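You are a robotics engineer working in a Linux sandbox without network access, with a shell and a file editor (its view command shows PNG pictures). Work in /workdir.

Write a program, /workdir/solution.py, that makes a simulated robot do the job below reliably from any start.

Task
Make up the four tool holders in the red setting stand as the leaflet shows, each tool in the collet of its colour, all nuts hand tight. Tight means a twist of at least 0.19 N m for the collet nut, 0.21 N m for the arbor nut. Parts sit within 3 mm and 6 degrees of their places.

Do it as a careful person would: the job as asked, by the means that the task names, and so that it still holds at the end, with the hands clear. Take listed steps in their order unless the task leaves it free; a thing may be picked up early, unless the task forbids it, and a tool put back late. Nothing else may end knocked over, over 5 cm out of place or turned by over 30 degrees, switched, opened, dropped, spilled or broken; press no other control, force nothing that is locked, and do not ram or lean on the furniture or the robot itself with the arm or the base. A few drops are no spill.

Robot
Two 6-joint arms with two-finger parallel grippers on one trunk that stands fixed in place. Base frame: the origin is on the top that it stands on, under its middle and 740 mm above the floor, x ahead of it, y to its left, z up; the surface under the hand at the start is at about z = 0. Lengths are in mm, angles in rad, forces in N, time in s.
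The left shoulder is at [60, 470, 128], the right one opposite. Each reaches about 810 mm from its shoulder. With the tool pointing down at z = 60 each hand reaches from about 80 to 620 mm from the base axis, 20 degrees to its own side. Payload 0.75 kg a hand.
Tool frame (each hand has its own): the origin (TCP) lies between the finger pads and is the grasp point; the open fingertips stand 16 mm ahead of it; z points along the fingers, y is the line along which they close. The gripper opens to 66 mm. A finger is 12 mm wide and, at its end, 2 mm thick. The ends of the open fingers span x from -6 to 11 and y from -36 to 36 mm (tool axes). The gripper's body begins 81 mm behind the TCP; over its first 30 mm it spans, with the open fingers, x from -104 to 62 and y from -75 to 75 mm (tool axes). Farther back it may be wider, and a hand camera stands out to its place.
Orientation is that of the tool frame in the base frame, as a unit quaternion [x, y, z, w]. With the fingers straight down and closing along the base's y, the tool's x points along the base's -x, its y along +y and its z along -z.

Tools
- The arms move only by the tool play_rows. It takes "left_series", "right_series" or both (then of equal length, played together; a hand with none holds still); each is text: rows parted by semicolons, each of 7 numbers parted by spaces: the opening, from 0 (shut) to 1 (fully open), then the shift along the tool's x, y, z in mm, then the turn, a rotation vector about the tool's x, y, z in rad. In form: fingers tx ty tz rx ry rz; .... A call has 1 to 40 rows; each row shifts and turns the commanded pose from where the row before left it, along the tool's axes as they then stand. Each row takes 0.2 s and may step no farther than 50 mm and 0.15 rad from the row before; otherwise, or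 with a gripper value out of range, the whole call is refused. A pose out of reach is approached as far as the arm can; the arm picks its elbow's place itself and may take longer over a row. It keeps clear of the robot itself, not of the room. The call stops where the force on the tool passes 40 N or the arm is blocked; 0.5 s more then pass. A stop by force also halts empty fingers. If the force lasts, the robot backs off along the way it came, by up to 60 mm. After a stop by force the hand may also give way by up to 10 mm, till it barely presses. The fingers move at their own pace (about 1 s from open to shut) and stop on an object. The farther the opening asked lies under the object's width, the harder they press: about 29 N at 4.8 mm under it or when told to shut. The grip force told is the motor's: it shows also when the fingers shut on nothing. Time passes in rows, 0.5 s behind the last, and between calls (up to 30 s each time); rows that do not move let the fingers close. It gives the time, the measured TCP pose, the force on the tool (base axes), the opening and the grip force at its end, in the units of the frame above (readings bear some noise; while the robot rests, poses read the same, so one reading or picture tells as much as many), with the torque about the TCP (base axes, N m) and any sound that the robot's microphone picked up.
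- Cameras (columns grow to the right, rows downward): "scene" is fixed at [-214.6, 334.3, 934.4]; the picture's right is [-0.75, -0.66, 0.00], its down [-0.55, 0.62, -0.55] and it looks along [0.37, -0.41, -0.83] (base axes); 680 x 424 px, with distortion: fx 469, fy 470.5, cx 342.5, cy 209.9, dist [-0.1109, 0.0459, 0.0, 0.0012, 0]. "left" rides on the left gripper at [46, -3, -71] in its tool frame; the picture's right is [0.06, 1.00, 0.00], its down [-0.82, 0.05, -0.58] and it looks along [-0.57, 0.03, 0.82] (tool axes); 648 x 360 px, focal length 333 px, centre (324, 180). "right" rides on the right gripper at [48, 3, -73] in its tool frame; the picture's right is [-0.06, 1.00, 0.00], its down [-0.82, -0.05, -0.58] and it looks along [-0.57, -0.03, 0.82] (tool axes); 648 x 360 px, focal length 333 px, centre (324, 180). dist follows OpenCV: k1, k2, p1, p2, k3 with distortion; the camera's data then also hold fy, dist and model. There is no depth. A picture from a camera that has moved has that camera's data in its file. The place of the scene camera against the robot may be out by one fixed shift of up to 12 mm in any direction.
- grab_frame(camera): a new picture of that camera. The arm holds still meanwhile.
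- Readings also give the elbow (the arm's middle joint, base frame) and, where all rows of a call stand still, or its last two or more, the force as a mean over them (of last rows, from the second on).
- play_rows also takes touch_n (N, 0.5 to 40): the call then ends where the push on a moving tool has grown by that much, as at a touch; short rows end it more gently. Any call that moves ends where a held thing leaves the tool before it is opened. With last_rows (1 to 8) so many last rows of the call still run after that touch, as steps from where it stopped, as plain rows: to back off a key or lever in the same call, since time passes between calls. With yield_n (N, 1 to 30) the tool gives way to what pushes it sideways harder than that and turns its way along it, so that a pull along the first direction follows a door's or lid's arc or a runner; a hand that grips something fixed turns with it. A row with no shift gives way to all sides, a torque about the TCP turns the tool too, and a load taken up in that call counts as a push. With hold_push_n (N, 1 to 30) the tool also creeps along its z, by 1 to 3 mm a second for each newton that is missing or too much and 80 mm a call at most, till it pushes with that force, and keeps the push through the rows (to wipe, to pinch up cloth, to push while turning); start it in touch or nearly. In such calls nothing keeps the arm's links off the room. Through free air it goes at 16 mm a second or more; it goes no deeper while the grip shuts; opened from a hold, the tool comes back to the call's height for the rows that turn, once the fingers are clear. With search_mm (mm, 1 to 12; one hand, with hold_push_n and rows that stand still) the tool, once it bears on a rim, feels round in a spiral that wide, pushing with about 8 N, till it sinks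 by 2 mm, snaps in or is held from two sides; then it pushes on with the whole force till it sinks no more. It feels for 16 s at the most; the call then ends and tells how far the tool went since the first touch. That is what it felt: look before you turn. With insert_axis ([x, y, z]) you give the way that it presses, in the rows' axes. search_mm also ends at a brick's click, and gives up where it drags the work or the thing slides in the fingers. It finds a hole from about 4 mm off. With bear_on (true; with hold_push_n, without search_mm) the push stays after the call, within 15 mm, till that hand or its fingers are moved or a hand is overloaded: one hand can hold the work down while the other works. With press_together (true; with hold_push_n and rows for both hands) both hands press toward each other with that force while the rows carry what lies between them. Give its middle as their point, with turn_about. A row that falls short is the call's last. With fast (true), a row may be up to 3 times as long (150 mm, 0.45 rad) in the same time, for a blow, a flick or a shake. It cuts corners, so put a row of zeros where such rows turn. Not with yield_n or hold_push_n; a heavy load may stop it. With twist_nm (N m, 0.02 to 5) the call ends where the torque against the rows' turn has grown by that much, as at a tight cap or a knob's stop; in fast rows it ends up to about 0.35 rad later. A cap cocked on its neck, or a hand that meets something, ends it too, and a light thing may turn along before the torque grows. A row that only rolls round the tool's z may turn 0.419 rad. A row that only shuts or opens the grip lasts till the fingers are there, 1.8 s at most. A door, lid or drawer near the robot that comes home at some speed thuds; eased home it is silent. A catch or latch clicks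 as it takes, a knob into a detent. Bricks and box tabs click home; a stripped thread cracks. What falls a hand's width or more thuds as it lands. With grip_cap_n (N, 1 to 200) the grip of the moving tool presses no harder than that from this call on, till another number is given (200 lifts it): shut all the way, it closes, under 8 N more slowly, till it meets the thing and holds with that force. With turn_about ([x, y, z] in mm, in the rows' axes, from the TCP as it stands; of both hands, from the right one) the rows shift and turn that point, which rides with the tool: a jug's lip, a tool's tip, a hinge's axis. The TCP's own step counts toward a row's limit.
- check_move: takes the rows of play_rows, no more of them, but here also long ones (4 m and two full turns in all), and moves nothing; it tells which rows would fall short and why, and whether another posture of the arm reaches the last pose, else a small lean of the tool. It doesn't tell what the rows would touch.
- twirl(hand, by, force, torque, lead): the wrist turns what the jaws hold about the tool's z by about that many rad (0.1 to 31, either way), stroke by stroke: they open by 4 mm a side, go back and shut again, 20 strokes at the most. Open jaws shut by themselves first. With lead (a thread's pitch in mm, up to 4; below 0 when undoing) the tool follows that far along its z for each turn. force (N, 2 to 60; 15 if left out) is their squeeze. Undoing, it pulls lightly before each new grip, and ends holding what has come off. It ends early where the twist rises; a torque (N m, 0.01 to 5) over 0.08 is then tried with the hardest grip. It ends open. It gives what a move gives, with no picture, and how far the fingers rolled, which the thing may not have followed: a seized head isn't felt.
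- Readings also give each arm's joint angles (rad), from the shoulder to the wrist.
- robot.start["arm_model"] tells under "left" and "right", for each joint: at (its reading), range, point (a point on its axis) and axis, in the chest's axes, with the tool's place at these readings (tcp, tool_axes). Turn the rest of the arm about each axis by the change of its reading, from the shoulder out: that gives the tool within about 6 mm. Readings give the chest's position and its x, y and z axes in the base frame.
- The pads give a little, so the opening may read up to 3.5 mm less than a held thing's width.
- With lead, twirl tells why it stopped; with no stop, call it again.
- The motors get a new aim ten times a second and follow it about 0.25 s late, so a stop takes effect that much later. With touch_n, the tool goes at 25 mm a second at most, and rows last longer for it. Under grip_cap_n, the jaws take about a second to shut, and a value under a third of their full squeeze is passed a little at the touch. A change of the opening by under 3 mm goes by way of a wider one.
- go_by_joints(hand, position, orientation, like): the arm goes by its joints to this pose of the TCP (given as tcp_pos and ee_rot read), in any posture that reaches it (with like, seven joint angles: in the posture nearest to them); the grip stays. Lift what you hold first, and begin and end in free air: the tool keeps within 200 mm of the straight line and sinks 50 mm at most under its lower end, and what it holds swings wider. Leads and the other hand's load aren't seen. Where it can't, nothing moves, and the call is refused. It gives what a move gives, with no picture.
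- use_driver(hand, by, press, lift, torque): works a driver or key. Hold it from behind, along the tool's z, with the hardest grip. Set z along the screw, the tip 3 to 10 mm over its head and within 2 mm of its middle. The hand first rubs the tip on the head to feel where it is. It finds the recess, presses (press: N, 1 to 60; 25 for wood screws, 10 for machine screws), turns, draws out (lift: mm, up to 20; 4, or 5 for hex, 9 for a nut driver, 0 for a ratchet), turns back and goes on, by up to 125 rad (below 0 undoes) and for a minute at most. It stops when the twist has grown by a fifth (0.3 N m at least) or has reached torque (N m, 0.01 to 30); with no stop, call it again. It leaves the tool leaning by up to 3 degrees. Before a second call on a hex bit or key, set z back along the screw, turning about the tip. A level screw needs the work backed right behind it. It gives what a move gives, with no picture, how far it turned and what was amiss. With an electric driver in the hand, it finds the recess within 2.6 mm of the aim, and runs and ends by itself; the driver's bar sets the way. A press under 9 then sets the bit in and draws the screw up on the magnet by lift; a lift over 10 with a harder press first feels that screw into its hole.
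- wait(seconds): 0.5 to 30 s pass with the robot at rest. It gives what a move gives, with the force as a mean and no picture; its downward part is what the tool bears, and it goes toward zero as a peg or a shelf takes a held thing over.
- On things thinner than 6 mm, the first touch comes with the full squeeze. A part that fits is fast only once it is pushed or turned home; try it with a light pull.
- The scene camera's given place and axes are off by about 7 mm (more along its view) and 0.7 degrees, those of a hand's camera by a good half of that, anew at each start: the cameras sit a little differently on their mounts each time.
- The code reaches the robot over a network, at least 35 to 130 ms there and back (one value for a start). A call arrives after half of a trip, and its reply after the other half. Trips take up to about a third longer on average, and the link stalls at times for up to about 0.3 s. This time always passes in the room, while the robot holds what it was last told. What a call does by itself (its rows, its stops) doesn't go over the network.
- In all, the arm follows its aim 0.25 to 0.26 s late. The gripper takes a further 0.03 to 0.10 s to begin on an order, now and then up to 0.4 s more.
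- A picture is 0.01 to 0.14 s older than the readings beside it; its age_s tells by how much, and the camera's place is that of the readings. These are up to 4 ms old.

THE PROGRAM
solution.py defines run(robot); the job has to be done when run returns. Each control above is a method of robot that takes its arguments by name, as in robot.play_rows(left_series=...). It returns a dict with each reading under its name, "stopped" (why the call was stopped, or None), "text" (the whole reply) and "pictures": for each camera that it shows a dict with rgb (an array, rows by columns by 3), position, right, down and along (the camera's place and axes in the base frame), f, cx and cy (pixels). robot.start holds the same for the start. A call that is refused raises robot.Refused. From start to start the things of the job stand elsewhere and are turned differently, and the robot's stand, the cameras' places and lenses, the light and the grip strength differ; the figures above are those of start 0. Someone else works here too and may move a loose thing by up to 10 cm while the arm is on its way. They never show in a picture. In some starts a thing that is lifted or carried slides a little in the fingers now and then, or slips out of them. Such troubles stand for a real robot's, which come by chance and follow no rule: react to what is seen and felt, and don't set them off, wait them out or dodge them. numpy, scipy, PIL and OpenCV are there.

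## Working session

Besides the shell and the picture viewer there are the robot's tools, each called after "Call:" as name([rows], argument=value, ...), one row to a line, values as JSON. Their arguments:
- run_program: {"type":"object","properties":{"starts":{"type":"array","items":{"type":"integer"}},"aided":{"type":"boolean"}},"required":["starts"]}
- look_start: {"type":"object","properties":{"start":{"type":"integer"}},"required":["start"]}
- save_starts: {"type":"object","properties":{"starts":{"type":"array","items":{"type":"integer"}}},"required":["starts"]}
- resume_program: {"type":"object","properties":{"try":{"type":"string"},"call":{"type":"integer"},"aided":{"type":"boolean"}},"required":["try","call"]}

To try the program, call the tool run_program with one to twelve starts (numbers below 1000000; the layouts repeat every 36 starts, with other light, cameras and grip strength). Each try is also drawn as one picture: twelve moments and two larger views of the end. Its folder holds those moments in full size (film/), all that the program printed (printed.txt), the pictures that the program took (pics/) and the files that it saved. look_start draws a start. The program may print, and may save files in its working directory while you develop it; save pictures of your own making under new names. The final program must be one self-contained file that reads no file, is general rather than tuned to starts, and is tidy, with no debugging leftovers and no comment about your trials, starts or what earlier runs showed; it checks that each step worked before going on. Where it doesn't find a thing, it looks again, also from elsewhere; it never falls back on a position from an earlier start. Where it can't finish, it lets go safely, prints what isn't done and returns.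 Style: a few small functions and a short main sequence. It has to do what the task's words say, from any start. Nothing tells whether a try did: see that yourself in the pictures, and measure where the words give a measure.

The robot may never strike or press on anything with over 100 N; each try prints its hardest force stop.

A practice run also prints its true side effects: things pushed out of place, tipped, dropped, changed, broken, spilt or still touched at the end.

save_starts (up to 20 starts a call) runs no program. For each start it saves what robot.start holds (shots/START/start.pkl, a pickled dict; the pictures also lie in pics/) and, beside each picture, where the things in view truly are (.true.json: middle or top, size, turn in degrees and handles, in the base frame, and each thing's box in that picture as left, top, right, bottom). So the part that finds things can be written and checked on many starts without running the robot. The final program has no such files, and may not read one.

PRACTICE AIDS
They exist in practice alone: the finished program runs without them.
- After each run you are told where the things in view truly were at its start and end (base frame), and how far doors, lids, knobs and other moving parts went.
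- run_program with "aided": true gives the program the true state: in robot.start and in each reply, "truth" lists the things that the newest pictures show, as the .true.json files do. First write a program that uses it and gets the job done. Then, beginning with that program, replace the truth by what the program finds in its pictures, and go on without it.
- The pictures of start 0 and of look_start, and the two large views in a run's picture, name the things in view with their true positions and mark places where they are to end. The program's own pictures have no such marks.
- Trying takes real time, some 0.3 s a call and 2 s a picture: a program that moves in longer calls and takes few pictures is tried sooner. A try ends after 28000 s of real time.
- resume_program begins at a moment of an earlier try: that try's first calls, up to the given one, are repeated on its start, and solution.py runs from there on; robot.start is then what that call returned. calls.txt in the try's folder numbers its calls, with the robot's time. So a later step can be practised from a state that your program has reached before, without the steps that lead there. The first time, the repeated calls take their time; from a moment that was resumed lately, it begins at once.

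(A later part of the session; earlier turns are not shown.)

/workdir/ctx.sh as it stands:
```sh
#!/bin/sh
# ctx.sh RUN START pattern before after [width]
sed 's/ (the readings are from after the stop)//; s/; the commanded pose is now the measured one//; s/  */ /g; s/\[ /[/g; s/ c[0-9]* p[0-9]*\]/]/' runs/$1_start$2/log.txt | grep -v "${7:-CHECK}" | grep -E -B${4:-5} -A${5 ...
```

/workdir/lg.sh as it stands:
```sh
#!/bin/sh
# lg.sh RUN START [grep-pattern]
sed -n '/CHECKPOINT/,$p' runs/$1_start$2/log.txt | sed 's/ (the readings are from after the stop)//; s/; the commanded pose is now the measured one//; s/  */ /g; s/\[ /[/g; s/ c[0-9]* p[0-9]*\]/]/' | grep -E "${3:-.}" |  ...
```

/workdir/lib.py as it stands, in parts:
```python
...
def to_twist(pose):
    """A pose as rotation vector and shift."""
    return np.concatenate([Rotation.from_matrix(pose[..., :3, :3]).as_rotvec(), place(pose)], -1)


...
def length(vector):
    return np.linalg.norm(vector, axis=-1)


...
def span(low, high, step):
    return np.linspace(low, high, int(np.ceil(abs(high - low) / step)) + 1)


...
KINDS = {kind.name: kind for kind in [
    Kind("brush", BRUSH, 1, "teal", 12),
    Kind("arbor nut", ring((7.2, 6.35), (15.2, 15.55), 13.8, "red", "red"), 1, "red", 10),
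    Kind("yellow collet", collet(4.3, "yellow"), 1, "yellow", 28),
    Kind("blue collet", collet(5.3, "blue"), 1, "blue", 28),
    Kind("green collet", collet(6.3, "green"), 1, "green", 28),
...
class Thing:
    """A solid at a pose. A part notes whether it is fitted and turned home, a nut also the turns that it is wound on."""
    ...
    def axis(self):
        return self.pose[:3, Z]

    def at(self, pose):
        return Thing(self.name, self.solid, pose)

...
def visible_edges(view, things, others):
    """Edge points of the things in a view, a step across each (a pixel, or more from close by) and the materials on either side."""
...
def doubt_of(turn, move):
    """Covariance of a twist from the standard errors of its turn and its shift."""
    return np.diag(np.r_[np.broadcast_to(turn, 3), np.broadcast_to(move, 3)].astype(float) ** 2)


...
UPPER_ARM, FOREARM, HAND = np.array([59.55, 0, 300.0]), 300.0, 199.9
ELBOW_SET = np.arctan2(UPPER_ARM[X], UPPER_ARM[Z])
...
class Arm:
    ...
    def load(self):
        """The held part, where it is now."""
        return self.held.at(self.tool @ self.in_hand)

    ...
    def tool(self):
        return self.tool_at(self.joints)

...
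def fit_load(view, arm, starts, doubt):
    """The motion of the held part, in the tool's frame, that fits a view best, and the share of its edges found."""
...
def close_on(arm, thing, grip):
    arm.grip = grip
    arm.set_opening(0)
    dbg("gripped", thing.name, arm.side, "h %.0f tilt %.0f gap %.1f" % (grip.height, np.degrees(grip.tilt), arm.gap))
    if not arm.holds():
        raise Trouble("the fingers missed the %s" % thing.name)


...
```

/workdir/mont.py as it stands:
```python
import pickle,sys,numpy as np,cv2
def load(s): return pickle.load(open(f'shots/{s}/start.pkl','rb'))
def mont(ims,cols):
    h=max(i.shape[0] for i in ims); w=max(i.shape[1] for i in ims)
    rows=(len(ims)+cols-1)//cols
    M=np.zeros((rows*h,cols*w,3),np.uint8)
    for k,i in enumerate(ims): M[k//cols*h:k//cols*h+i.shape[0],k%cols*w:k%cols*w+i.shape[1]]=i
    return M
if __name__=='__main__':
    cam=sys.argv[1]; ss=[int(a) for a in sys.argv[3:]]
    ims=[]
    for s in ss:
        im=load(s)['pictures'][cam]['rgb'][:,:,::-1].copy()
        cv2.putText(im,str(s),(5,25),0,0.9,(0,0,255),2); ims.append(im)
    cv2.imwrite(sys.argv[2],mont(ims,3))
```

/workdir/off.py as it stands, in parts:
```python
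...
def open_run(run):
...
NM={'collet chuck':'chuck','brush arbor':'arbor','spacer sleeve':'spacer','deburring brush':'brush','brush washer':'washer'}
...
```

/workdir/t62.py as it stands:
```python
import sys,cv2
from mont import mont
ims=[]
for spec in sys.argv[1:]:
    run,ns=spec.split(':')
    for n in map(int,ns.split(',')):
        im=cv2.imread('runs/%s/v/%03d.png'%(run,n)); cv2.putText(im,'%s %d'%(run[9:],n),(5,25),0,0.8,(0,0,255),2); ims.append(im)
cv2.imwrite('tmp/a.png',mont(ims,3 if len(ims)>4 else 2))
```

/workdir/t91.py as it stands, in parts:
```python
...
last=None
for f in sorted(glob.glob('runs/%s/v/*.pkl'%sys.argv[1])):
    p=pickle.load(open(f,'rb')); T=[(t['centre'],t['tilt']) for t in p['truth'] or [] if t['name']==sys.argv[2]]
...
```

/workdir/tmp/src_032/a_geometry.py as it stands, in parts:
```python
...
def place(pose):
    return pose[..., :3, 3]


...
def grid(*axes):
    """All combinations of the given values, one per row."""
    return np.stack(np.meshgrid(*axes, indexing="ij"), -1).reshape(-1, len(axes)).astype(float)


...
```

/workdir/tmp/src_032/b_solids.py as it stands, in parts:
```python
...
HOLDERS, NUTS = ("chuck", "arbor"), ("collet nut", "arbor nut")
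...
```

View /workdir/runs/032_start62/film.png

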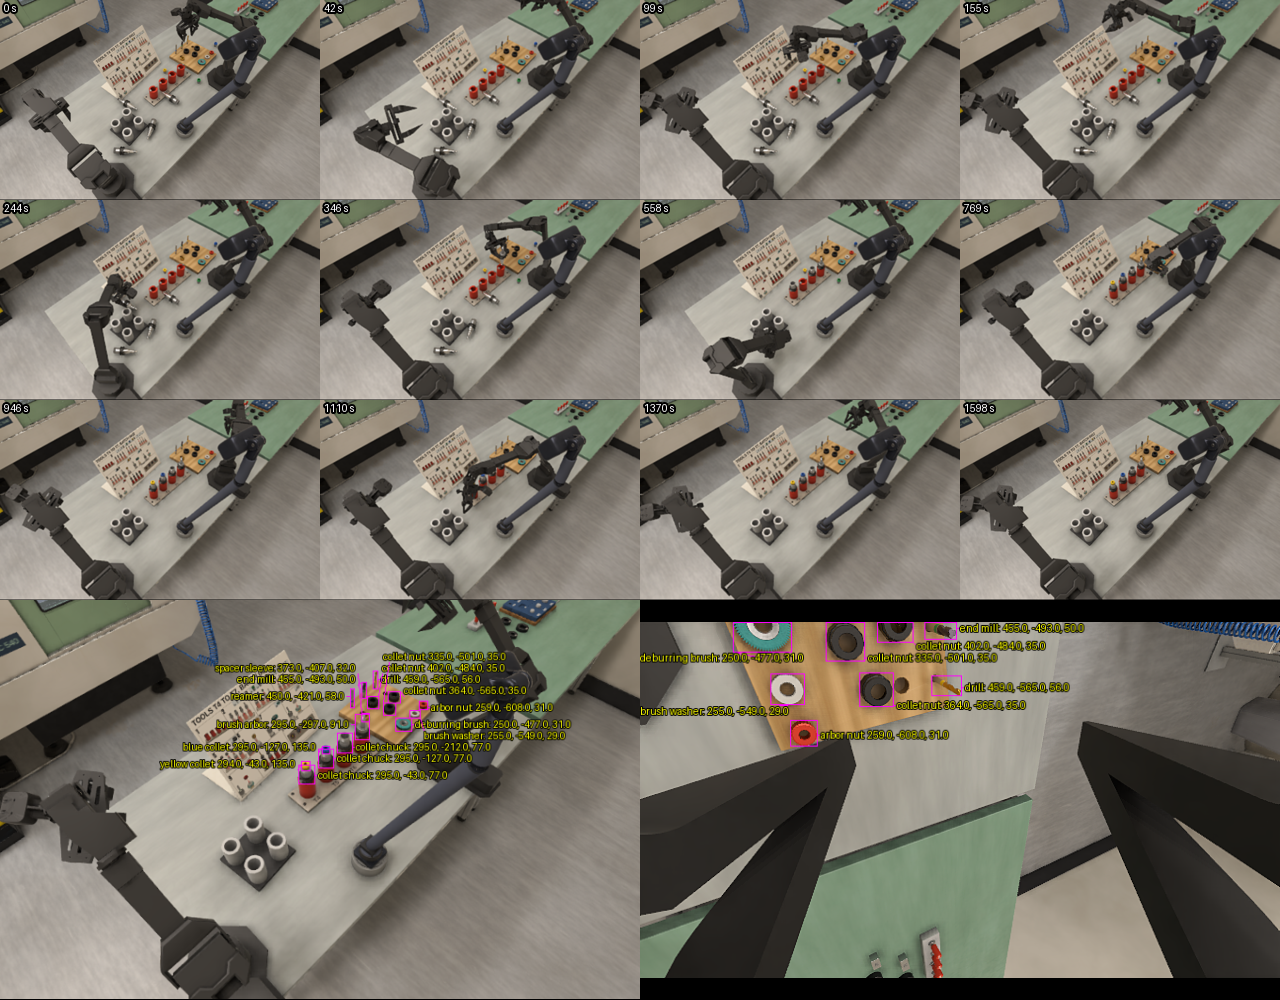

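```bash
cd /workdir && grep -H "out of reach" runs/03[012]_*/log.txt | sed 's/runs.//; s/.log.txt//; s/CALL play_rows//; s/approached as far as the arm can//' | cut -c1-210; cat > t98.py <<'EOF'
import pickle,glob,numpy as np
from lib import *
np.set_printoptions(suppress=True,precision=2,linewidth=200)
outs=[]
for f in sorted(glob.glob('runs/03[012]_*/mov.pkl')):
    for m in pickle.load(open(f,'rb')):
        P=np.vstack([m[1],m[2]]); out=length(UPPER_ARM)*np.sin(P[:,1]+ELBOW_SET)+FOREARM*np.sin(P[:,1]+P[:,2]); outs.append(out.min())
        if np.abs(m[3]-m[4]).max()>0.12: print(f[5:16],m[0],len(P),'min out %.0f at %d'%(out.min(),out.argmin()),'min q4 %.2f max q4 %.2f minq2 %.2f'%(P[:,4].min(),P[:,4].max(),P[:,2].min()),'lag',m[3]-m[4],m[7] and m[7][0])
print(np.percentile(outs,[0.01,0.1,0.5,1,5]),len(outs))
EOF
python t98.py
```

```text
030_start45:[ 979.7 c920 p113]    [] stopped None | left hand out of reach, : row 4 (row 4: the arm can't take that pose from this posture; short by 40.0 mm and 0.122 rad) F[0.3, -0.9, -2.5] T[0.01, -0.06, -0.1
030_start47:[ 811.3 c818 p111]    [] stopped None | left hand out of reach, : row 8 (row 8: the arm can't take that pose from this posture; short by 28.0 mm and 0.122 rad) F[-0.4, 1.1, -2.0] T[0.08, 0.05, 0.05]
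030_start47:[3404.7 c3074 p544]    [] stopped None | right hand out of reach, : row 2 (row 2: joint 5 at its end (1 is at the shoulder); short by 7.0 mm and 0.0 rad) F[-3.3, 0.3, -4.9] T[-0.06, -0.03, 0.03] gap
030_start47:[3408.1 c3078 p544]    [] stopped None | right hand out of reach, : row 1 (row 1: joint 5 at its end (1 is at the shoulder); short by 8.0 mm and 0.0 rad) F[-4.4, 0.8, -6.6] T[-0.05, -0.01, 0.03] gap
030_start47:[3411.6 c3082 p544]    [] stopped None | right hand out of reach, : row 1 (row 1: joint 5 at its end (1 is at the shoulder); short by 9.0 mm and 0.0 rad) F[-2.7, -0.4, -4.3] T[0.06, -0.02, -0.05] ga
030_start47:[3415.0 c3086 p544]    [] stopped None | right hand out of reach, : row 1 (row 1: joint 5 at its end (1 is at the shoulder); short by 9.0 mm and 0.0 rad) F[-2.8, 0.2, -4.9] T[0.04, -0.07, -0.05] gap
030_start47:[3418.6 c3090 p544]    [] stopped None | right hand out of reach, : row 1 (row 1: joint 5 at its end (1 is at the shoulder); short by 8.0 mm and 0.0 rad) F[1.0, 1.3, 2.1] T[0.02, -0.01, -0.05] gap 6
030_start47:[3422.2 c3094 p544]    [] stopped None | right hand out of reach, : row 1 (row 1: joint 5 at its end (1 is at the shoulder); short by 9.0 mm and 0.0 rad) F[-1.3, -0.8, -1.9] T[0.05, 0.01, -0.01] gap
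030_start47:[3425.6 c3098 p544]    [] stopped None | right hand out of reach, : row 1 (row 1: joint 5 at its end (1 is at the shoulder); short by 9.0 mm and 0.0 rad) F[-3.6, 0.9, -5.5] T[-0.02, -0.07, 0.04] gap
030_start47:[3429.1 c3102 p544]    [] stopped None | right hand out of reach, : row 1 (row 1: joint 5 at its end (1 is at the shoulder); short by 8.0 mm and 0.0 rad) F[-4.0, -0.1, -3.5] T[-0.01, -0.07, 0.0] gap
030_start47:[3432.5 c3106 p544]    [] stopped None | right hand out of reach, : row 1 (row 1: joint 5 at its end (1 is at the shoulder); short by 9.0 mm and 0.0 rad) F[3.1, -0.8, 4.8] T[0.0, 0.02, -0.06] gap 66
030_start47:[3436.0 c3110 p544]    [] stopped None | right hand out of reach, : row 1 (row 1: joint 5 at its end (1 is at the shoulder); short by 9.0 mm and 0.0 rad) F[-3.8, 0.2, -4.6] T[0.03, -0.08, 0.05] gap 
030_start47:[3439.4 c3114 p544]    [] stopped None | right hand out of reach, : row 1 (row 1: joint 5 at its end (1 is at the shoulder); short by 10.0 mm and 0.0 rad) F[-0.4, -0.7, -0.1] T[-0.03, -0.03, -0.02] 
030_start47:[3442.9 c3118 p544]    [] stopped None | right hand out of reach, : row 1 (row 1: joint 5 at its end (1 is at the shoulder); short by 8.0 mm and 0.0 rad) F[-2.5, -0.6, -5.4] T[-0.02, -0.05, 0.03] ga
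030_start47:[3446.3 c3122 p544]    [] stopped None | right hand out of reach, : row 1 (row 1: joint 5 at its end (1 is at the shoulder); short by 10.0 mm and 0.0 rad) F[-0.7, 0.5, -2.5] T[0.05, 0.0, 0.02] gap 6
030_start47:[3449.8 c3126 p544]    [] stopped None | right hand out of reach, : row 1 (row 1: joint 5 at its end (1 is at the shoulder); short by 9.0 mm and 0.0 rad) F[-4.1, 1.0, -5.3] T[0.0, -0.05, 0.03] gap 6
030_start47:[3453.2 c3130 p544]    [] stopped None | right hand out of reach, : row 1 (row 1: joint 5 at its end (1 is at the shoulder); short by 10.0 mm and 0.0 rad) F[1.3, 0.4, 1.3] T[0.02, 0.01, 0.03] gap 66
030_start47:[3456.7 c3134 p544]    [] stopped None | right hand out of reach, : row 1 (row 1: joint 5 at its end (1 is at the shoulder); short by 8.0 mm and 0.0 rad) F[-4.0, 0.9, -5.7] T[0.03, -0.07, 0.01] gap 
030_start47:[3460.3 c3138 p544]    [] stopped None | right hand out of reach, : row 1 (row 1: joint 5 at its end (1 is at the shoulder); short by 8.0 mm and 0.0 rad) F[-3.2, -0.8, -4.5] T[-0.01, -0.08, 0.06] ga
030_start47:[3463.8 c3142 p544]    [] stopped None | right hand out of reach, : row 1 (row 1: joint 5 at its end (1 is at the shoulder); short by 9.0 mm and 0.0 rad) F[-2.1, -0.4, -4.9] T[0.01, -0.07, 0.04] gap
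030_start47:[3467.4 c3146 p544]    [] stopped None | right hand out of reach, : row 1 (row 1: joint 5 at its end (1 is at the shoulder); short by 9.0 mm and 0.0 rad) F[-1.8, 0.6, -3.8] T[-0.01, -0.06, 0.0] gap 
031_start49:[ 516.4 c441 p70]    [] stopped None | left hand out of reach, : row 21 (row 21: the arm can't take that pose from this posture; short by 27.0 mm and 0.035 rad) F[0.3, -0.6, -1.4] T[0.04, -0.04, -0.
031_start49:[ 520.4 c445 p70]    [] stopped None | left hand out of reach, : row 3 (row 3: the arm is stretched; short by 5.0 mm and 0.0 rad) F[-0.7, 0.1, -2.0] T[-0.08, -0.06, 0.02] gap 65.9
032_start59:[ 402.6 c337 p55]    [] stopped None | right hand out of reach, : row 22 (row 22: the arm can't take that pose from this posture; short by 18.0 mm and 0.07 rad) F[0.2, 0.1, 2.6] T[-0.01, -0.08, 0.06
032_start59:[ 617.9 c568 p78]    [] stopped None | left hand out of reach, : row 1 (row 1: the arm is stretched; short by 8.0 mm and 0.0 rad) F[0.8, 0.7, -1.1] T[-0.05, -0.03, 0.07] gap 23.9
032_start65:[ 537.2 c424 p64]    [] stopped None | left hand out of reach, : row 18 (row 18: the arm would meet the robot's body; short by 4.0 mm and 0.0 rad) F[-0.8, -0.2, 1.8] T[0.0, -0.01, -0.07] gap 66.1
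032_start68:[1035.7 c907 p159]    [] stopped None | left hand out of reach, : row 10 (row 10: the arm can't take that pose from this posture; short by 16.0 mm and 0.052 rad) F[0.5, 0.9, -2.2] T[0.06, 0.02, -0.0
032_start68:[1174.2 c2279 p159]    [] stopped None | left hand out of reach, : row 9 (row 9: joint 5 at its end (1 is at the shoulder); short by 9.0 mm and 0.017 rad) F[-2.4, -7.0, -4.5] T[-0.06, 0.0, 0.06] gap
032_start68:[1896.2 c9841 p159]    [] stopped None | left hand out of reach, : row 2 (row 2: joint 2 at its end (1 is at the shoulder); short by 37.0 mm and 0.087 rad) F[2.4, 4.7, 2.6] T[0.07, -0.05, -0.04] gap
030_start45 left 30 min out -101 at 6 min q4 1.58 max q4 2.01 minq2 0.86 lag [-1.15  1.44 -0.34 -0.31 -0.36 -0.74] None
030_start47 left 33 min out -86 at 11 min q4 1.09 max q4 1.76 minq2 1.07 lag [-0.68  1.09  0.28 -0.24 -0.29  0.3 ] None
030_start47 left 16 min out 278 at 0 min q4 1.48 max q4 1.92 minq2 0.46 lag [-0.   -0.09  0.14 -0.01 -0.08  0.02] None
030_start47 left 8 min out 466 at 0 min q4 1.60 max q4 2.07 minq2 0.42 lag [ 0.01 -0.09  0.13 -0.03 -0.06 -0.05] None
031_start49 left 29 min out -16 at 21 min q4 1.15 max q4 1.86 minq2 0.78 lag [ 0.63 -0.09  0.67 -0.69 -0.   -0.09] None
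031_start57 left 3 min out 500 at 0 min q4 1.82 max q4 1.89 minq2 1.32 lag [-0.02  0.09  0.01 -0.02 -0.12  0.02] None
032_start59 right 28 min out -18 at 21 min q4 1.25 max q4 1.92 minq2 0.79 lag [-0.29 -0.03  0.59  0.14 -0.02 -0.24] None
032_start59 left 14 min out 533 at 12 min q4 1.64 max q4 1.92 minq2 0.44 lag [-0.   -0.1   0.15  0.   -0.07 -0.  ] green collet
032_start60 left 35 min out 402 at 1 min q4 0.83 max q4 1.45 minq2 0.50 lag [-0.   -0.12  0.19  0.02 -0.09 -0.06] chuck
032_start68 left 21 min out -31 at 8 min q4 0.93 max q4 1.64 minq2 1.38 lag [ 1.    1.24 -0.26  0.22 -0.64  0.22] None
032_start68 left 10 min out -5 at 0 min q4 1.10 max q4 1.82 minq2 1.91 lag [-0.18  1.08  0.2   0.79 -0.51 -0.2 ] None
032_start68 left 20 min out -180 at 0 min q4 1.12 max q4 1.68 minq2 1.53 lag [ 0.67  1.49  1.05  0.81 -1.08 -0.12] None
[-140.52   -3.35   94.77  116.42  129.5 ] 14977
```

```bash
cd /workdir && for s in 59 60 71; do echo "== $s"; ./ctx.sh 032 $s 'TROUBLE' 6 0 220 'XXX'; done | cut -c1-220
```

```text
== 59
[391.0] TRUE collet chuck [293.0, 73.0, 133.0] yaw 8.0 tilt 2 [69.0, 197.0]
[392.9] settle 1 [0.55 -0.23 -2.32]
[392.9] put at [0.51 -0.32 -2.32]
[392.9] TRUE collet chuck [293.0, 72.0, 94.0] yaw 8.0 tilt 2 [30.0, 158.0]
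[394.6] let go [0.51 0.33 0.65]
[402.6] CALL play_rows [] stopped None | right hand out of reach, approached as far as the arm can: row 22 (row 22: the arm can't take that pose from this posture; short by 18.0 mm and 0.07 rad) F[0.2, 0.1, 2.6] T[-0.01,
[402.6] TROUBLE the right arm was stopped on its way
--
[611.8] believed [438.17 46.05 72.45] tilt 1.7
[611.8] TRUE green collet [431.0, 47.0, 72.0] yaw -28.0 tilt 1 [55.0, 90.0]
[615.9] load green collet pic 77 share 0.65 gap 23.9 [-0.17 -1.01 -0.02 -0.08 0.04 0.22]
[615.9] believed [302.8 -20.34 165.21] tilt 1.2
[615.9] TRUE green collet [297.0, -19.0, 165.0] yaw -95.0 tilt 1 [148.0, 182.0]
[615.9] target share 0.50 [1.12 1.32 -0.2 ]
[615.9] TROUBLE the left arm cannot reach
--
[798.5] slid to 14 [-0.9 0.84 14.59]
[799.8] slid to 5 [-0.84 0.98 7.05]
[800.8] slid to 0 [-0.07 1.34 1.47]
[800.8] put at [2.1 1.69 1.58]
[800.8] TRUE end mill [296.0, -12.0, 162.0] yaw -81.0 tilt 0 [120.0, 203.0]
[802.5] let go [-0.05 1.89 5.89]
[803.5] TROUBLE the right arm cannot reach
== 60
[525.5] load chuck pic 66 share 0.58 gap 26.9 [0.77 48.86 1.26 6.65 0.06 -7.58]
[525.5] believed [278.51 133.06 92.6 ] tilt 41.7
[525.5] TRUE collet chuck [280.0, 137.0, 75.0] yaw -60.0 tilt 151 [5.0, 145.0]
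[542.9] load chuck pic 67 share 0.46 gap 27.0 [0.1 5.99 0.06 -0.08 0.08 0.17]
[542.9] believed [143.85 -8.34 74.48] tilt 84.7
[542.9] TRUE collet chuck [127.0, -21.0, 64.0] yaw 154.0 tilt 159 [-5.0, 133.0]
[542.9] TROUBLE the chuck cannot be given as it is held
--
[562.1] settle 1 [-1.46 -0.89 -1.34]
[571.0] settle 8 [3.62 0.87 0.79]
[571.0] load chuck pic 71 share 0.54 gap 25.1 [-0.03 1.09 -0.02 -0.06 -0.03 0.15]
[571.0] believed [302.48 58.73 132.55] tilt 1.3
[571.0] TRUE collet chuck [290.0, 56.0, 116.0] yaw -60.0 tilt 116 [63.0, 169.0]
[574.4] CALL play_rows [] stopped stopped in row 2 (left hand): the force on the tool passed its limit at 44 N | F[0.2, -0.3, 2.8] T[0.14, -0.01, -0.04] gap 24.1
[574.4] TROUBLE in recover the left hand was stopped
[576.8] CALL play_rows [] stopped stopped in row 6 (left hand): the held thing left the tool | F[0.0, 0.3, -0.2] T[0.01, 0.03, -0.02] gap 0.2
[599.8] CALL play_rows [] stopped stopped in row 3 (left hand): the force on the tool passed its limit at 46 N | F[0.5, 0.2, 4.4] T[0.35, 0.56, -0.03] gap 0.2
[599.8] TROUBLE in recover the left hand was stopped
== 71
[446.4] load chuck pic 62 share 0.49 gap 30.9 [-0.42 29.32 -0.5 -0.29 -0.03 -3.46]
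[446.4] believed [375.95 58.43 67.32] tilt 63.0
[446.4] TRUE collet chuck [365.0, 60.0, 63.0] yaw 21.0 tilt 59 [10.0, 117.0]
[459.8] load chuck pic 63 share 0.50 gap 31.0 [0.06 17.19 0.02 -2.69 -0.02 1.7 ]
[459.8] believed [113.99 70.61 55.37] tilt 73.1
[459.8] TRUE collet chuck [104.0, 72.0, 52.0] yaw 49.0 tilt 72 [7.0, 97.0]
[459.8] TROUBLE the chuck cannot be given as it is held
[462.9] TROUBLE in recover there is no place for the chuck
--
[622.5] look blue collet pic [82] match 0.00 [0.08 0.01 0. ] at [664.92 -202.6 -0.49] [0. -0. 1.]
[629.0] look blue collet pic [83] match 0.00 [-0.02 0.03 0. ] at [664.82 -202.58 -0.49] [0. -0. 1.]
[629.0] TRUE blue collet [600.0, -168.0, 17.0] yaw 72.0 tilt 0 [0.0, 34.0]
[629.0] SEARCH blue collet
[629.0] follow up blue collet 0.66 [608.99 -169.35 27.16]
[635.5] found blue collet 0.66 [609.41 -168.25 16.35] [0. 0. 1.]
[635.5] TROUBLE the blue collet was not where it had been
```

```bash
cd /workdir && python t62.py 032_start60:64,65,66,67,71 032_start71:62; ./lg.sh 032 60 . 200 | awk '$1>"[505" && $1<"[700"' | grep -v settle | head -50; grep -n "WEIGHTS =" src/*.py
```

```text
[512.2] look chuck pic [64] match 0.45 [0.17 1.02 0.3 ] at [280.69 136.3 22.96] [-0.97 -0.23 -0.01]
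[512.2] TRUE collet chuck [284.0, 138.0, 23.0] yaw -77.0 tilt 90 [-6.0, 51.0]
[512.2] PLAN chuck cost 45.2 take 23.0 from [287.74 137.97 23.01] to [145.13 5.13 22.75] [0.71 0.71 0. ]
[518.5] look chuck pic [64, 65] match 0.46 [-0.42 -0.1 -0.6 ] at [280.27 136.19 22.37] [-0.97 -0.23 -0.01]
[523.5] gripped chuck left h -16 tilt -75 gap 27.9
[525.5] wider 0.27 -> 0.58
[525.5] load chuck pic 66 share 0.58 gap 26.9 [0.77 48.86 1.26 6.65 0.06 -7.58]
[525.5] believed [278.51 133.06 92.6 ] tilt 41.7
[525.5] TRUE collet chuck [280.0, 137.0, 75.0] yaw -60.0 tilt 151 [5.0, 145.0]
[542.9] load chuck pic 67 share 0.46 gap 27.0 [0.1 5.99 0.06 -0.08 0.08 0.17]
[542.9] believed [143.85 -8.34 74.48] tilt 84.7
[542.9] TRUE collet chuck [127.0, -21.0, 64.0] yaw 154.0 tilt 159 [-5.0, 133.0]
[542.9] TROUBLE the chuck cannot be given as it is held
[556.5] load chuck pic 68 share 0.51 gap 27.0 [-0.1 -6.1 -0.06 -0.17 -0.08 0.35]
[556.5] believed [298.61 50.15 165.28] tilt 5.8
[556.5] TRUE collet chuck [289.0, 48.0, 148.0] yaw -59.0 tilt 116 [94.0, 201.0]
[558.5] load chuck pic 69 share 0.52 gap 26.5 [0.07 5.91 0.04 -0.23 0.04 0.98]
[558.5] believed [300.99 50.71 166.17] tilt 6.1
[558.5] TRUE collet chuck [288.0, 49.0, 150.0] yaw -65.0 tilt 118 [94.0, 205.0]
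[560.6] load chuck pic 70 share 0.53 gap 26.5 [0.09 -0.73 0.04 0.25 0.05 0.31]
[560.6] believed [300.77 52.04 167.49] tilt 0.6
[560.6] TRUE collet chuck [289.0, 49.0, 149.0] yaw -55.0 tilt 127 [87.0, 210.0]
[560.6] target share 0.00 [0. 0. 0.]
[571.0] load chuck pic 71 share 0.54 gap 25.1 [-0.03 1.09 -0.02 -0.06 -0.03 0.15]
[571.0] believed [302.48 58.73 132.55] tilt 1.3
[571.0] TRUE collet chuck [290.0, 56.0, 116.0] yaw -60.0 tilt 116 [63.0, 169.0]
[574.4] CALL play_rows [] stopped stopped in row 2 (left hand): the force on the tool passed its limit at 44 N | F[0.2, -0.3, 2.8] T[0.14, -0.01, -0.04] gap 24.1
[574.4] TROUBLE in recover the left hand was stopped
[576.8] CALL play_rows [] stopped stopped in row 6 (left hand): the held thing left the tool | F[0.0, 0.3, -0.2] T[0.01, 0.03, -0.02] gap 0.2
[599.8] CALL play_rows [] stopped stopped in row 3 (left hand): the force on the tool passed its limit at 46 N | F[0.5, 0.2, 4.4] T[0.35, 0.56, -0.03] gap 0.2
[599.8] TROUBLE in recover the left hand was stopped
[603.4] SEARCH chuck
[609.7] follow up chuck 0.39 [80.86 -19.83 21.96]
[628.0] found chuck 0.40 [72.12 -33.3 23.86] [0.55 0.83 -0. ]
[637.6] look chuck pic [75] match 0.41 [0.3 -0.25 -1.12] at [76.43 -27.51 22.62] [0.55 0.83 -0.02]
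[637.6] TRUE collet chuck [69.0, -34.0, 23.0] yaw 147.0 tilt 90 [-9.0, 54.0]
[637.6] PLAN chuck cost 14.0 take 7.6 from [72.42 -33.55 22.73] to [298.49 57.41 99. ] [0. 0. 1.]
[643.6] look chuck pic [76] match 0.46 [0.24 -0.4 0.38] at [76.66 -27.9 23.1 ] [0.55 0.83 -0. ]
[643.6] look chuck pic [75, 76] match 0.44 [0.4 0.36 0.77] at [76.84 -27.16 23.48] [0.55 0.83 -0. ]
[648.7] gripped chuck left h 36 tilt -60 gap 29.5
[650.6] wider 0.11 -> 0.56
[650.6] load chuck pic 77 share 0.56 gap 29.2 [-0.29 28.08 -0.3 -5.57 0.04 -0.22]
[650.6] believed [68.63 -32.91 65.66] tilt 62.8
[650.6] TRUE collet chuck [66.0, -32.0, 66.0] yaw 164.0 tilt 63 [10.0, 123.0]
[661.6] load chuck pic 78 share 0.79 gap 29.2 [-0.07 0.42 -0.03 0.34 -0.08 -0.94]
[661.6] believed [299.61 57.2 165.47] tilt 0.8
[661.6] TRUE collet chuck [295.0, 58.0, 166.0] yaw 175.0 tilt 1 [102.0, 229.0]
[661.6] target share 0.00 [0. 0. 0.]
[665.4] load chuck pic 79 share 0.82 gap 29.2 [-0.04 0.05 -0.02 -0. 0.01 -0.02]
[665.4] believed [297.9 58.08 131.44] tilt 0.3
src/b_solids.py:174:WEIGHTS = {"chuck": 5.5, "arbor": 6.0, "collet nut": 1.2}
```

View /workdir/tmp/a.png

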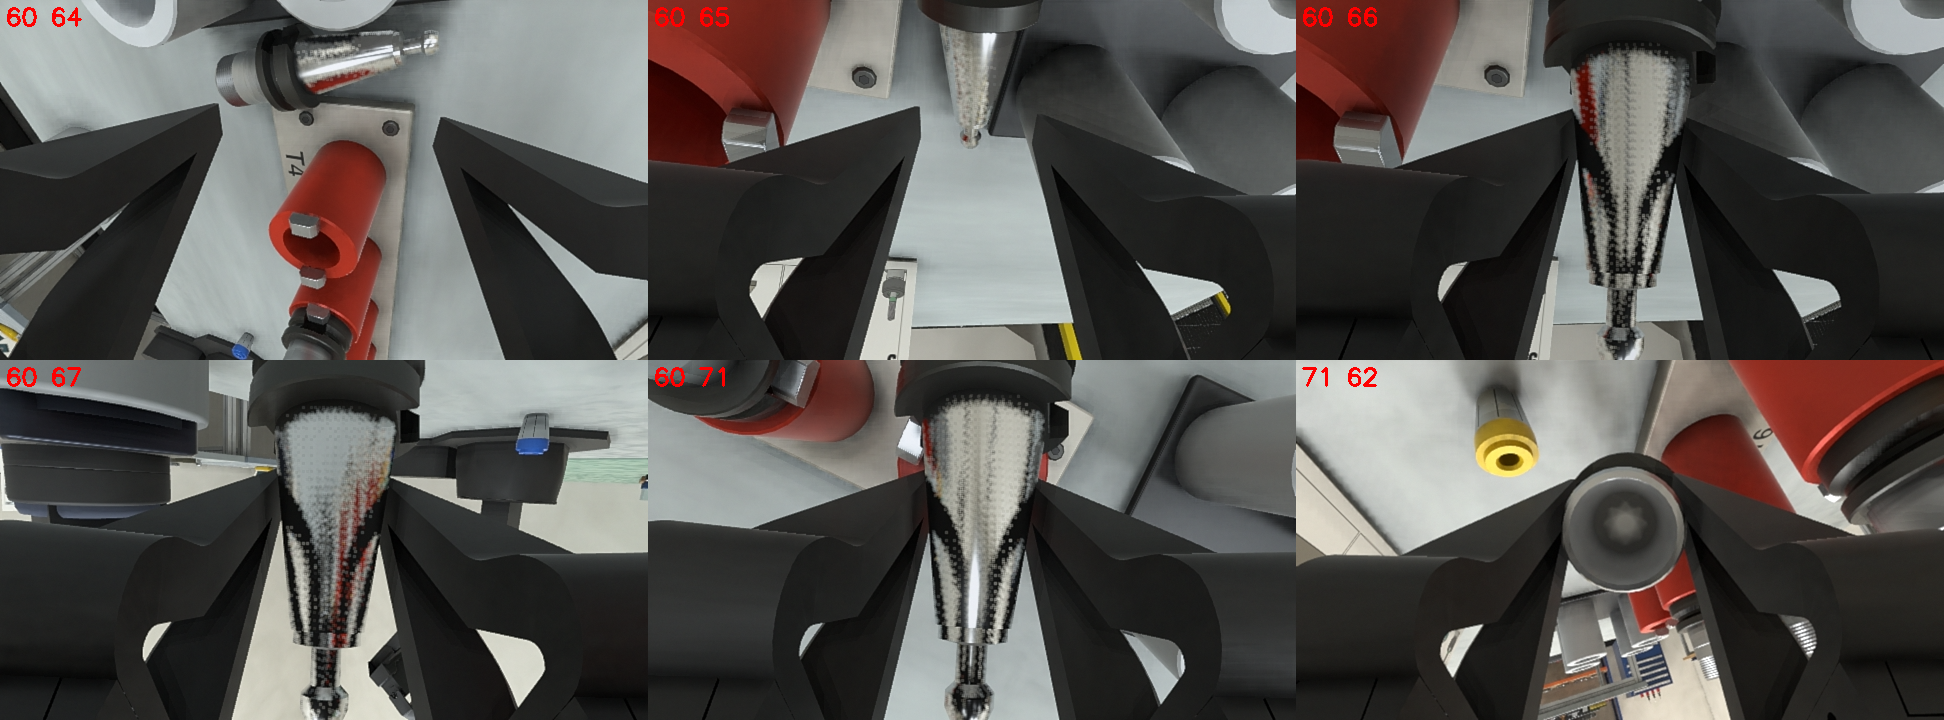

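```bash
cd /workdir && cat > t99.py <<'EOF'
from t36 import *
cell,views=open_run('032_start60')
for n in (66,):
    v=views[n]; arm=v.arm; name,in_hand=v.info['held']; arm.held=Thing(name,KINDS[name].solid,None); arm.in_hand=in_hand
    print(in_hand.round(2), KINDS[name].solid.middle)
    ims=[]
    for sw in span(-1.7,1.3,0.12):
        best=max((fit_load(v,arm,[np.array([0,sw,0,a,0,b])],doubt_of([0.05,0.08,0.05],[3,0.5,3])) for a in (-6,0,6) for b in (-6,0,6)),key=lambda e:e[1])
        t=arm.held.at(v.tool@best[0]@in_hand)
        print('%.0f'%np.degrees(sw),'%.2f'%best[1],to_twist(best[0])*[57,57,57,1,1,1],len(visible_edges(v,[t],[])[0]),'tilt %.0f'%np.degrees(np.arccos(t.axis[2])))
EOF
cat src/[a-z]_*.py > lib.py; python t99.py
```

```text
[[-0.26  0.    0.96 16.81]
 [ 0.    1.    0.    0.  ]
 [-0.96  0.   -0.26  1.76]
 [ 0.    0.    0.    1.  ]] -7.25
-97 0.25 [  0.01 -94.93  -0.2   -7.15   0.03   7.38] 221 tilt 171
-91 0.24 [ -1.12 -91.26   0.76  -7.32   0.15   7.51] 224 tilt 171
-84 0.25 [  0.1  -79.07  -0.13   4.48  -0.01   6.28] 245 tilt 168
-77 0.29 [  0.53 -74.96  -0.3    4.83  -0.1    5.98] 241 tilt 164
-70 0.25 [ -0.26 -66.86  -0.31  -1.2    0.1    7.17] 238 tilt 157
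-63 0.32 [  0.96 -57.65  -1.6    6.81  -0.13   0.04] 213 tilt 148
-56 0.39 [  0.91 -53.96  -0.39   6.95  -0.22  -0.68] 214 tilt 144
-49 0.32 [  0.76 -50.63   0.05   6.79  -0.21  -1.12] 211 tilt 141
-42 0.34 [  0.35 -40.71  -0.78   7.83  -0.08   4.84] 203 tilt 131
-36 0.39 [ -0.02 -34.55  -0.64   6.4    0.01   5.  ] 183 tilt 125
-29 0.40 [  0.21 -29.75   0.27   6.03  -0.06   5.39] 150 tilt 120
-22 0.40 [  0.26 -24.66   0.66   6.47  -0.06   5.83] 142 tilt 115
-15 0.37 [  0.3  -15.87   0.26   5.89  -0.08  -1.11] 128 tilt 106
-8 0.29 [-0.52 -7.56 -1.7   5.05  0.05  0.21] 150 tilt 98
-1 0.26 [-0.8  -1.66 -0.68  6.5   0.17  6.37] 147 tilt 92
6 0.26 [-0.11  3.8  -0.36  6.65 -0.    0.61] 147 tilt 87
13 0.22 [ 0.16 12.45  0.35 -0.53 -0.    5.2 ] 144 tilt 78
19 0.16 [-0.29 18.85  0.29 -6.17  0.11  5.5 ] 108 tilt 72
26 0.30 [ 0.12 24.85  0.12 -8.   -0.01 -5.98] 118 tilt 66
33 0.39 [ 0.26 33.7   0.37 -7.15 -0.01 -6.29] 63 tilt 57
40 0.45 [ 0.02 39.46  0.18 -5.8   0.02 -6.09] 44 tilt 51
47 0.52 [ 0.75 48.43  1.18  5.99  0.04 -7.3 ] 33 tilt 42
54 0.48 [ 0.22 53.63  0.29  6.39  0.01 -0.44] 38 tilt 37
61 0.40 [-0.71 58.84 -0.78  6.38 -0.01 -8.21] 42 tilt 32
68 0.25 [-0.15 66.88 -0.13 -5.68  0.   -5.77] 29 tilt 24
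74 0.28 [ 0.39 72.63  0.21 -5.76 -0.02  0.38] 51 tilt 19
```

```bash
cd /workdir && cat > t100.py <<'EOF'
from t36 import *
rows=[]
for d in sorted(glob.glob('runs/03[012]_start*')):
    run=d[5:]
    P=[(i,pickle.load(open(f,'rb'))) for i,f in enumerate(sorted(glob.glob(d+'/v/*.pkl')))]
    idx=[i for i,p in P if p['held'] and p['held'][0] in HOLDERS and p['truth']]
    cell,views=open_run(run)
    for n in idx:
        v=views[n]; arm=v.arm; name,in_hand=v.info['held']; arm.held=Thing(name,KINDS[name].solid,None); arm.in_hand=in_hand
        b=arm.held.at(v.tool@in_hand)
        T=[t for t in v.info['truth'] if NM.get(t['name'],t['name'])==name]
        if not T: continue
        t=min(T,key=lambda t:length(t['centre']-b.centre))
        if length(t['centre']-b.centre)>60: continue
        def allfits(starts,doubt):
            out=[]
            for tw in starts:
                m,s=fit_load(v,arm,[tw],doubt); th=arm.held.at(v.tool@m@in_hand)
                out.append((s,len(visible_edges(v,[th],[])[0]),np.degrees(np.arccos(th.axis[2])),(place(th.pose)+10*th.axis)[2]-(place(b.pose)+10*b.axis)[2],np.degrees(to_twist(m)[1])))
            return np.array(out)
        none=[0]
        A=allfits(grid(none,span(-0.3,0.3,0.1),none,none,none,none),doubt_of([0.01,0.08,0.01],[2,0.5,2]))
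        k=A[:,0].argmax(); B=None
        if A[k,0]*min(1,A[k,1]/100)<0.42: B=allfits(grid(none,span(-1.2,1.2,0.12),none,(-6,0,6),none,(-6,0,6)),doubt_of([0.05,0.08,0.05],[3,0.5,3]))
        rows.append((run,n,name,t['tilt'],A,B))
    del views
pickle.dump(rows,open('tmp/t100.pkl','wb')); print(len(rows))
EOF
time python t100.py
```

```text
533
real	6m32.351s
user	6m25.700s
sys	0m3.068s
```

```bash
cd /workdir && cat > t101.py <<'EOF'
import pickle,numpy as np
np.set_printoptions(suppress=True,precision=2,linewidth=200)
R=pickle.load(open('tmp/t100.pkl','rb'))
print('counts',np.percentile([A[A[:,0].argmax(),1] for *_,A,B in R],[1,5,10,25,50,75]))
def old(A,B):
    a=A[A[:,0].argmax()]
    if a[0]<0.42 and B is not None:
        b=B[B[:,0].argmax()]
        if b[0]>a[0]+0.05: return b
    return a
def new(N,g):
    def f(A,B):
        sc=lambda C:C[:,0]*np.minimum(1,C[:,1]/N)-g*np.maximum(C[:,3]-2,0)
        a=A[A[:,0].argmax()]; sa=sc(A)[A[:,0].argmax()]
        if a[0]<0.42 and B is not None:
            k=sc(B).argmax()
            if sc(B)[k]>sa+0.05: return B[k]
        return a
    return f
for nm,f in [('old',old)]+[('N%d g%.3f'%(N,g),new(N,g)) for N in (1,80,120) for g in (0,0.01)]:
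    E=np.array([abs(f(A,B)[2]-t) for run,n,name,t,A,B in R])
    print(nm,'>5:',(E>5).sum(),'>10:',(E>10).sum(),'>20:',(E>20).sum())
f=new(120,0.01)
for run,n,name,t,A,B in R:
    if abs(f(A,B)[2]-t)>7 or abs(old(A,B)[2]-t)>7: print(run,n,name,'true',t,'old',old(A,B),'new',f(A,B))
EOF
python t101.py
```

```text
counts [ 33.64 111.   127.   156.   176.   212.  ]
old >5: 17 >10: 12 >20: 7
N1 g0.000 >5: 17 >10: 12 >20: 7
N1 g0.010 >5: 17 >10: 13 >20: 7
N80 g0.000 >5: 17 >10: 12 >20: 8
N80 g0.010 >5: 17 >10: 12 >20: 8
N120 g0.000 >5: 17 >10: 11 >20: 7
N120 g0.010 >5: 17 >10: 11 >20: 7
031_start50 52 chuck true 0 old [  0.52 213.     9.19  -1.59  -9.64] new [  0.52 213.     9.19  -1.59  -9.64]
031_start50 53 chuck true 10 old [  0.55 211.     1.42  -0.15   0.86] new [  0.55 211.     1.42  -0.15   0.86]
031_start50 54 chuck true 14 old [  0.28 158.    29.65   8.52  29.3 ] new [  0.28 158.    29.65   8.52  29.3 ]
031_start50 55 chuck true 17 old [  0.29 110.     6.4    9.95  -6.49] new [  0.18 148.     0.25   0.26  -0.46]
031_start50 56 chuck true 10 old [ 0.47 97.    1.45  1.51 -1.62] new [ 0.47 97.    1.45  1.51 -1.62]
031_start51 92 arbor true 119 old [  0.48  26.   128.3    7.03  41.67] new [  0.43 132.   126.05  -7.54  39.34]
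031_start51 93 arbor true 80 old [ 0.62 29.   90.33 -0.01  0.17] new [ 0.62 29.   90.33 -0.01  0.17]
032_start60 66 chuck true 151 old [ 0.58 33.   41.69 26.96 49.12] new [  0.44 158.   118.75 -17.95 -28.4 ]
032_start60 67 chuck true 159 old [ 0.46 32.   84.66  3.76  6.02] new [ 0.46 32.   84.66  3.76  6.02]
032_start60 68 chuck true 116 old [ 0.51 33.    5.83 -1.51 -6.13] new [ 0.51 33.    5.83 -1.51 -6.13]
032_start60 69 chuck true 118 old [ 0.52 33.    6.06 -0.26  5.94] new [ 0.52 33.    6.06 -0.26  5.94]
032_start60 70 chuck true 127 old [ 0.53 35.    0.63 -0.32 -0.73] new [ 0.53 35.    0.63 -0.32 -0.73]
032_start60 71 chuck true 116 old [ 0.54 33.    1.3   0.01  1.1 ] new [ 0.54 33.    1.3   0.01  1.1 ]
032_start62 72 chuck true 90 old [  0.79  23.   104.68  -0.75  14.32] new [  0.45 159.    21.27  -1.72 -69.11]
032_start62 73 chuck true 75 old [ 0.46 28.   89.75 -0.45  0.18] new [ 0.46 28.   89.75 -0.45  0.18]
032_start68 76 chuck true 1 old [  0.3  103.    30.73   3.48 -29.09] new [  0.23 226.     6.02   0.48   7.53]
```

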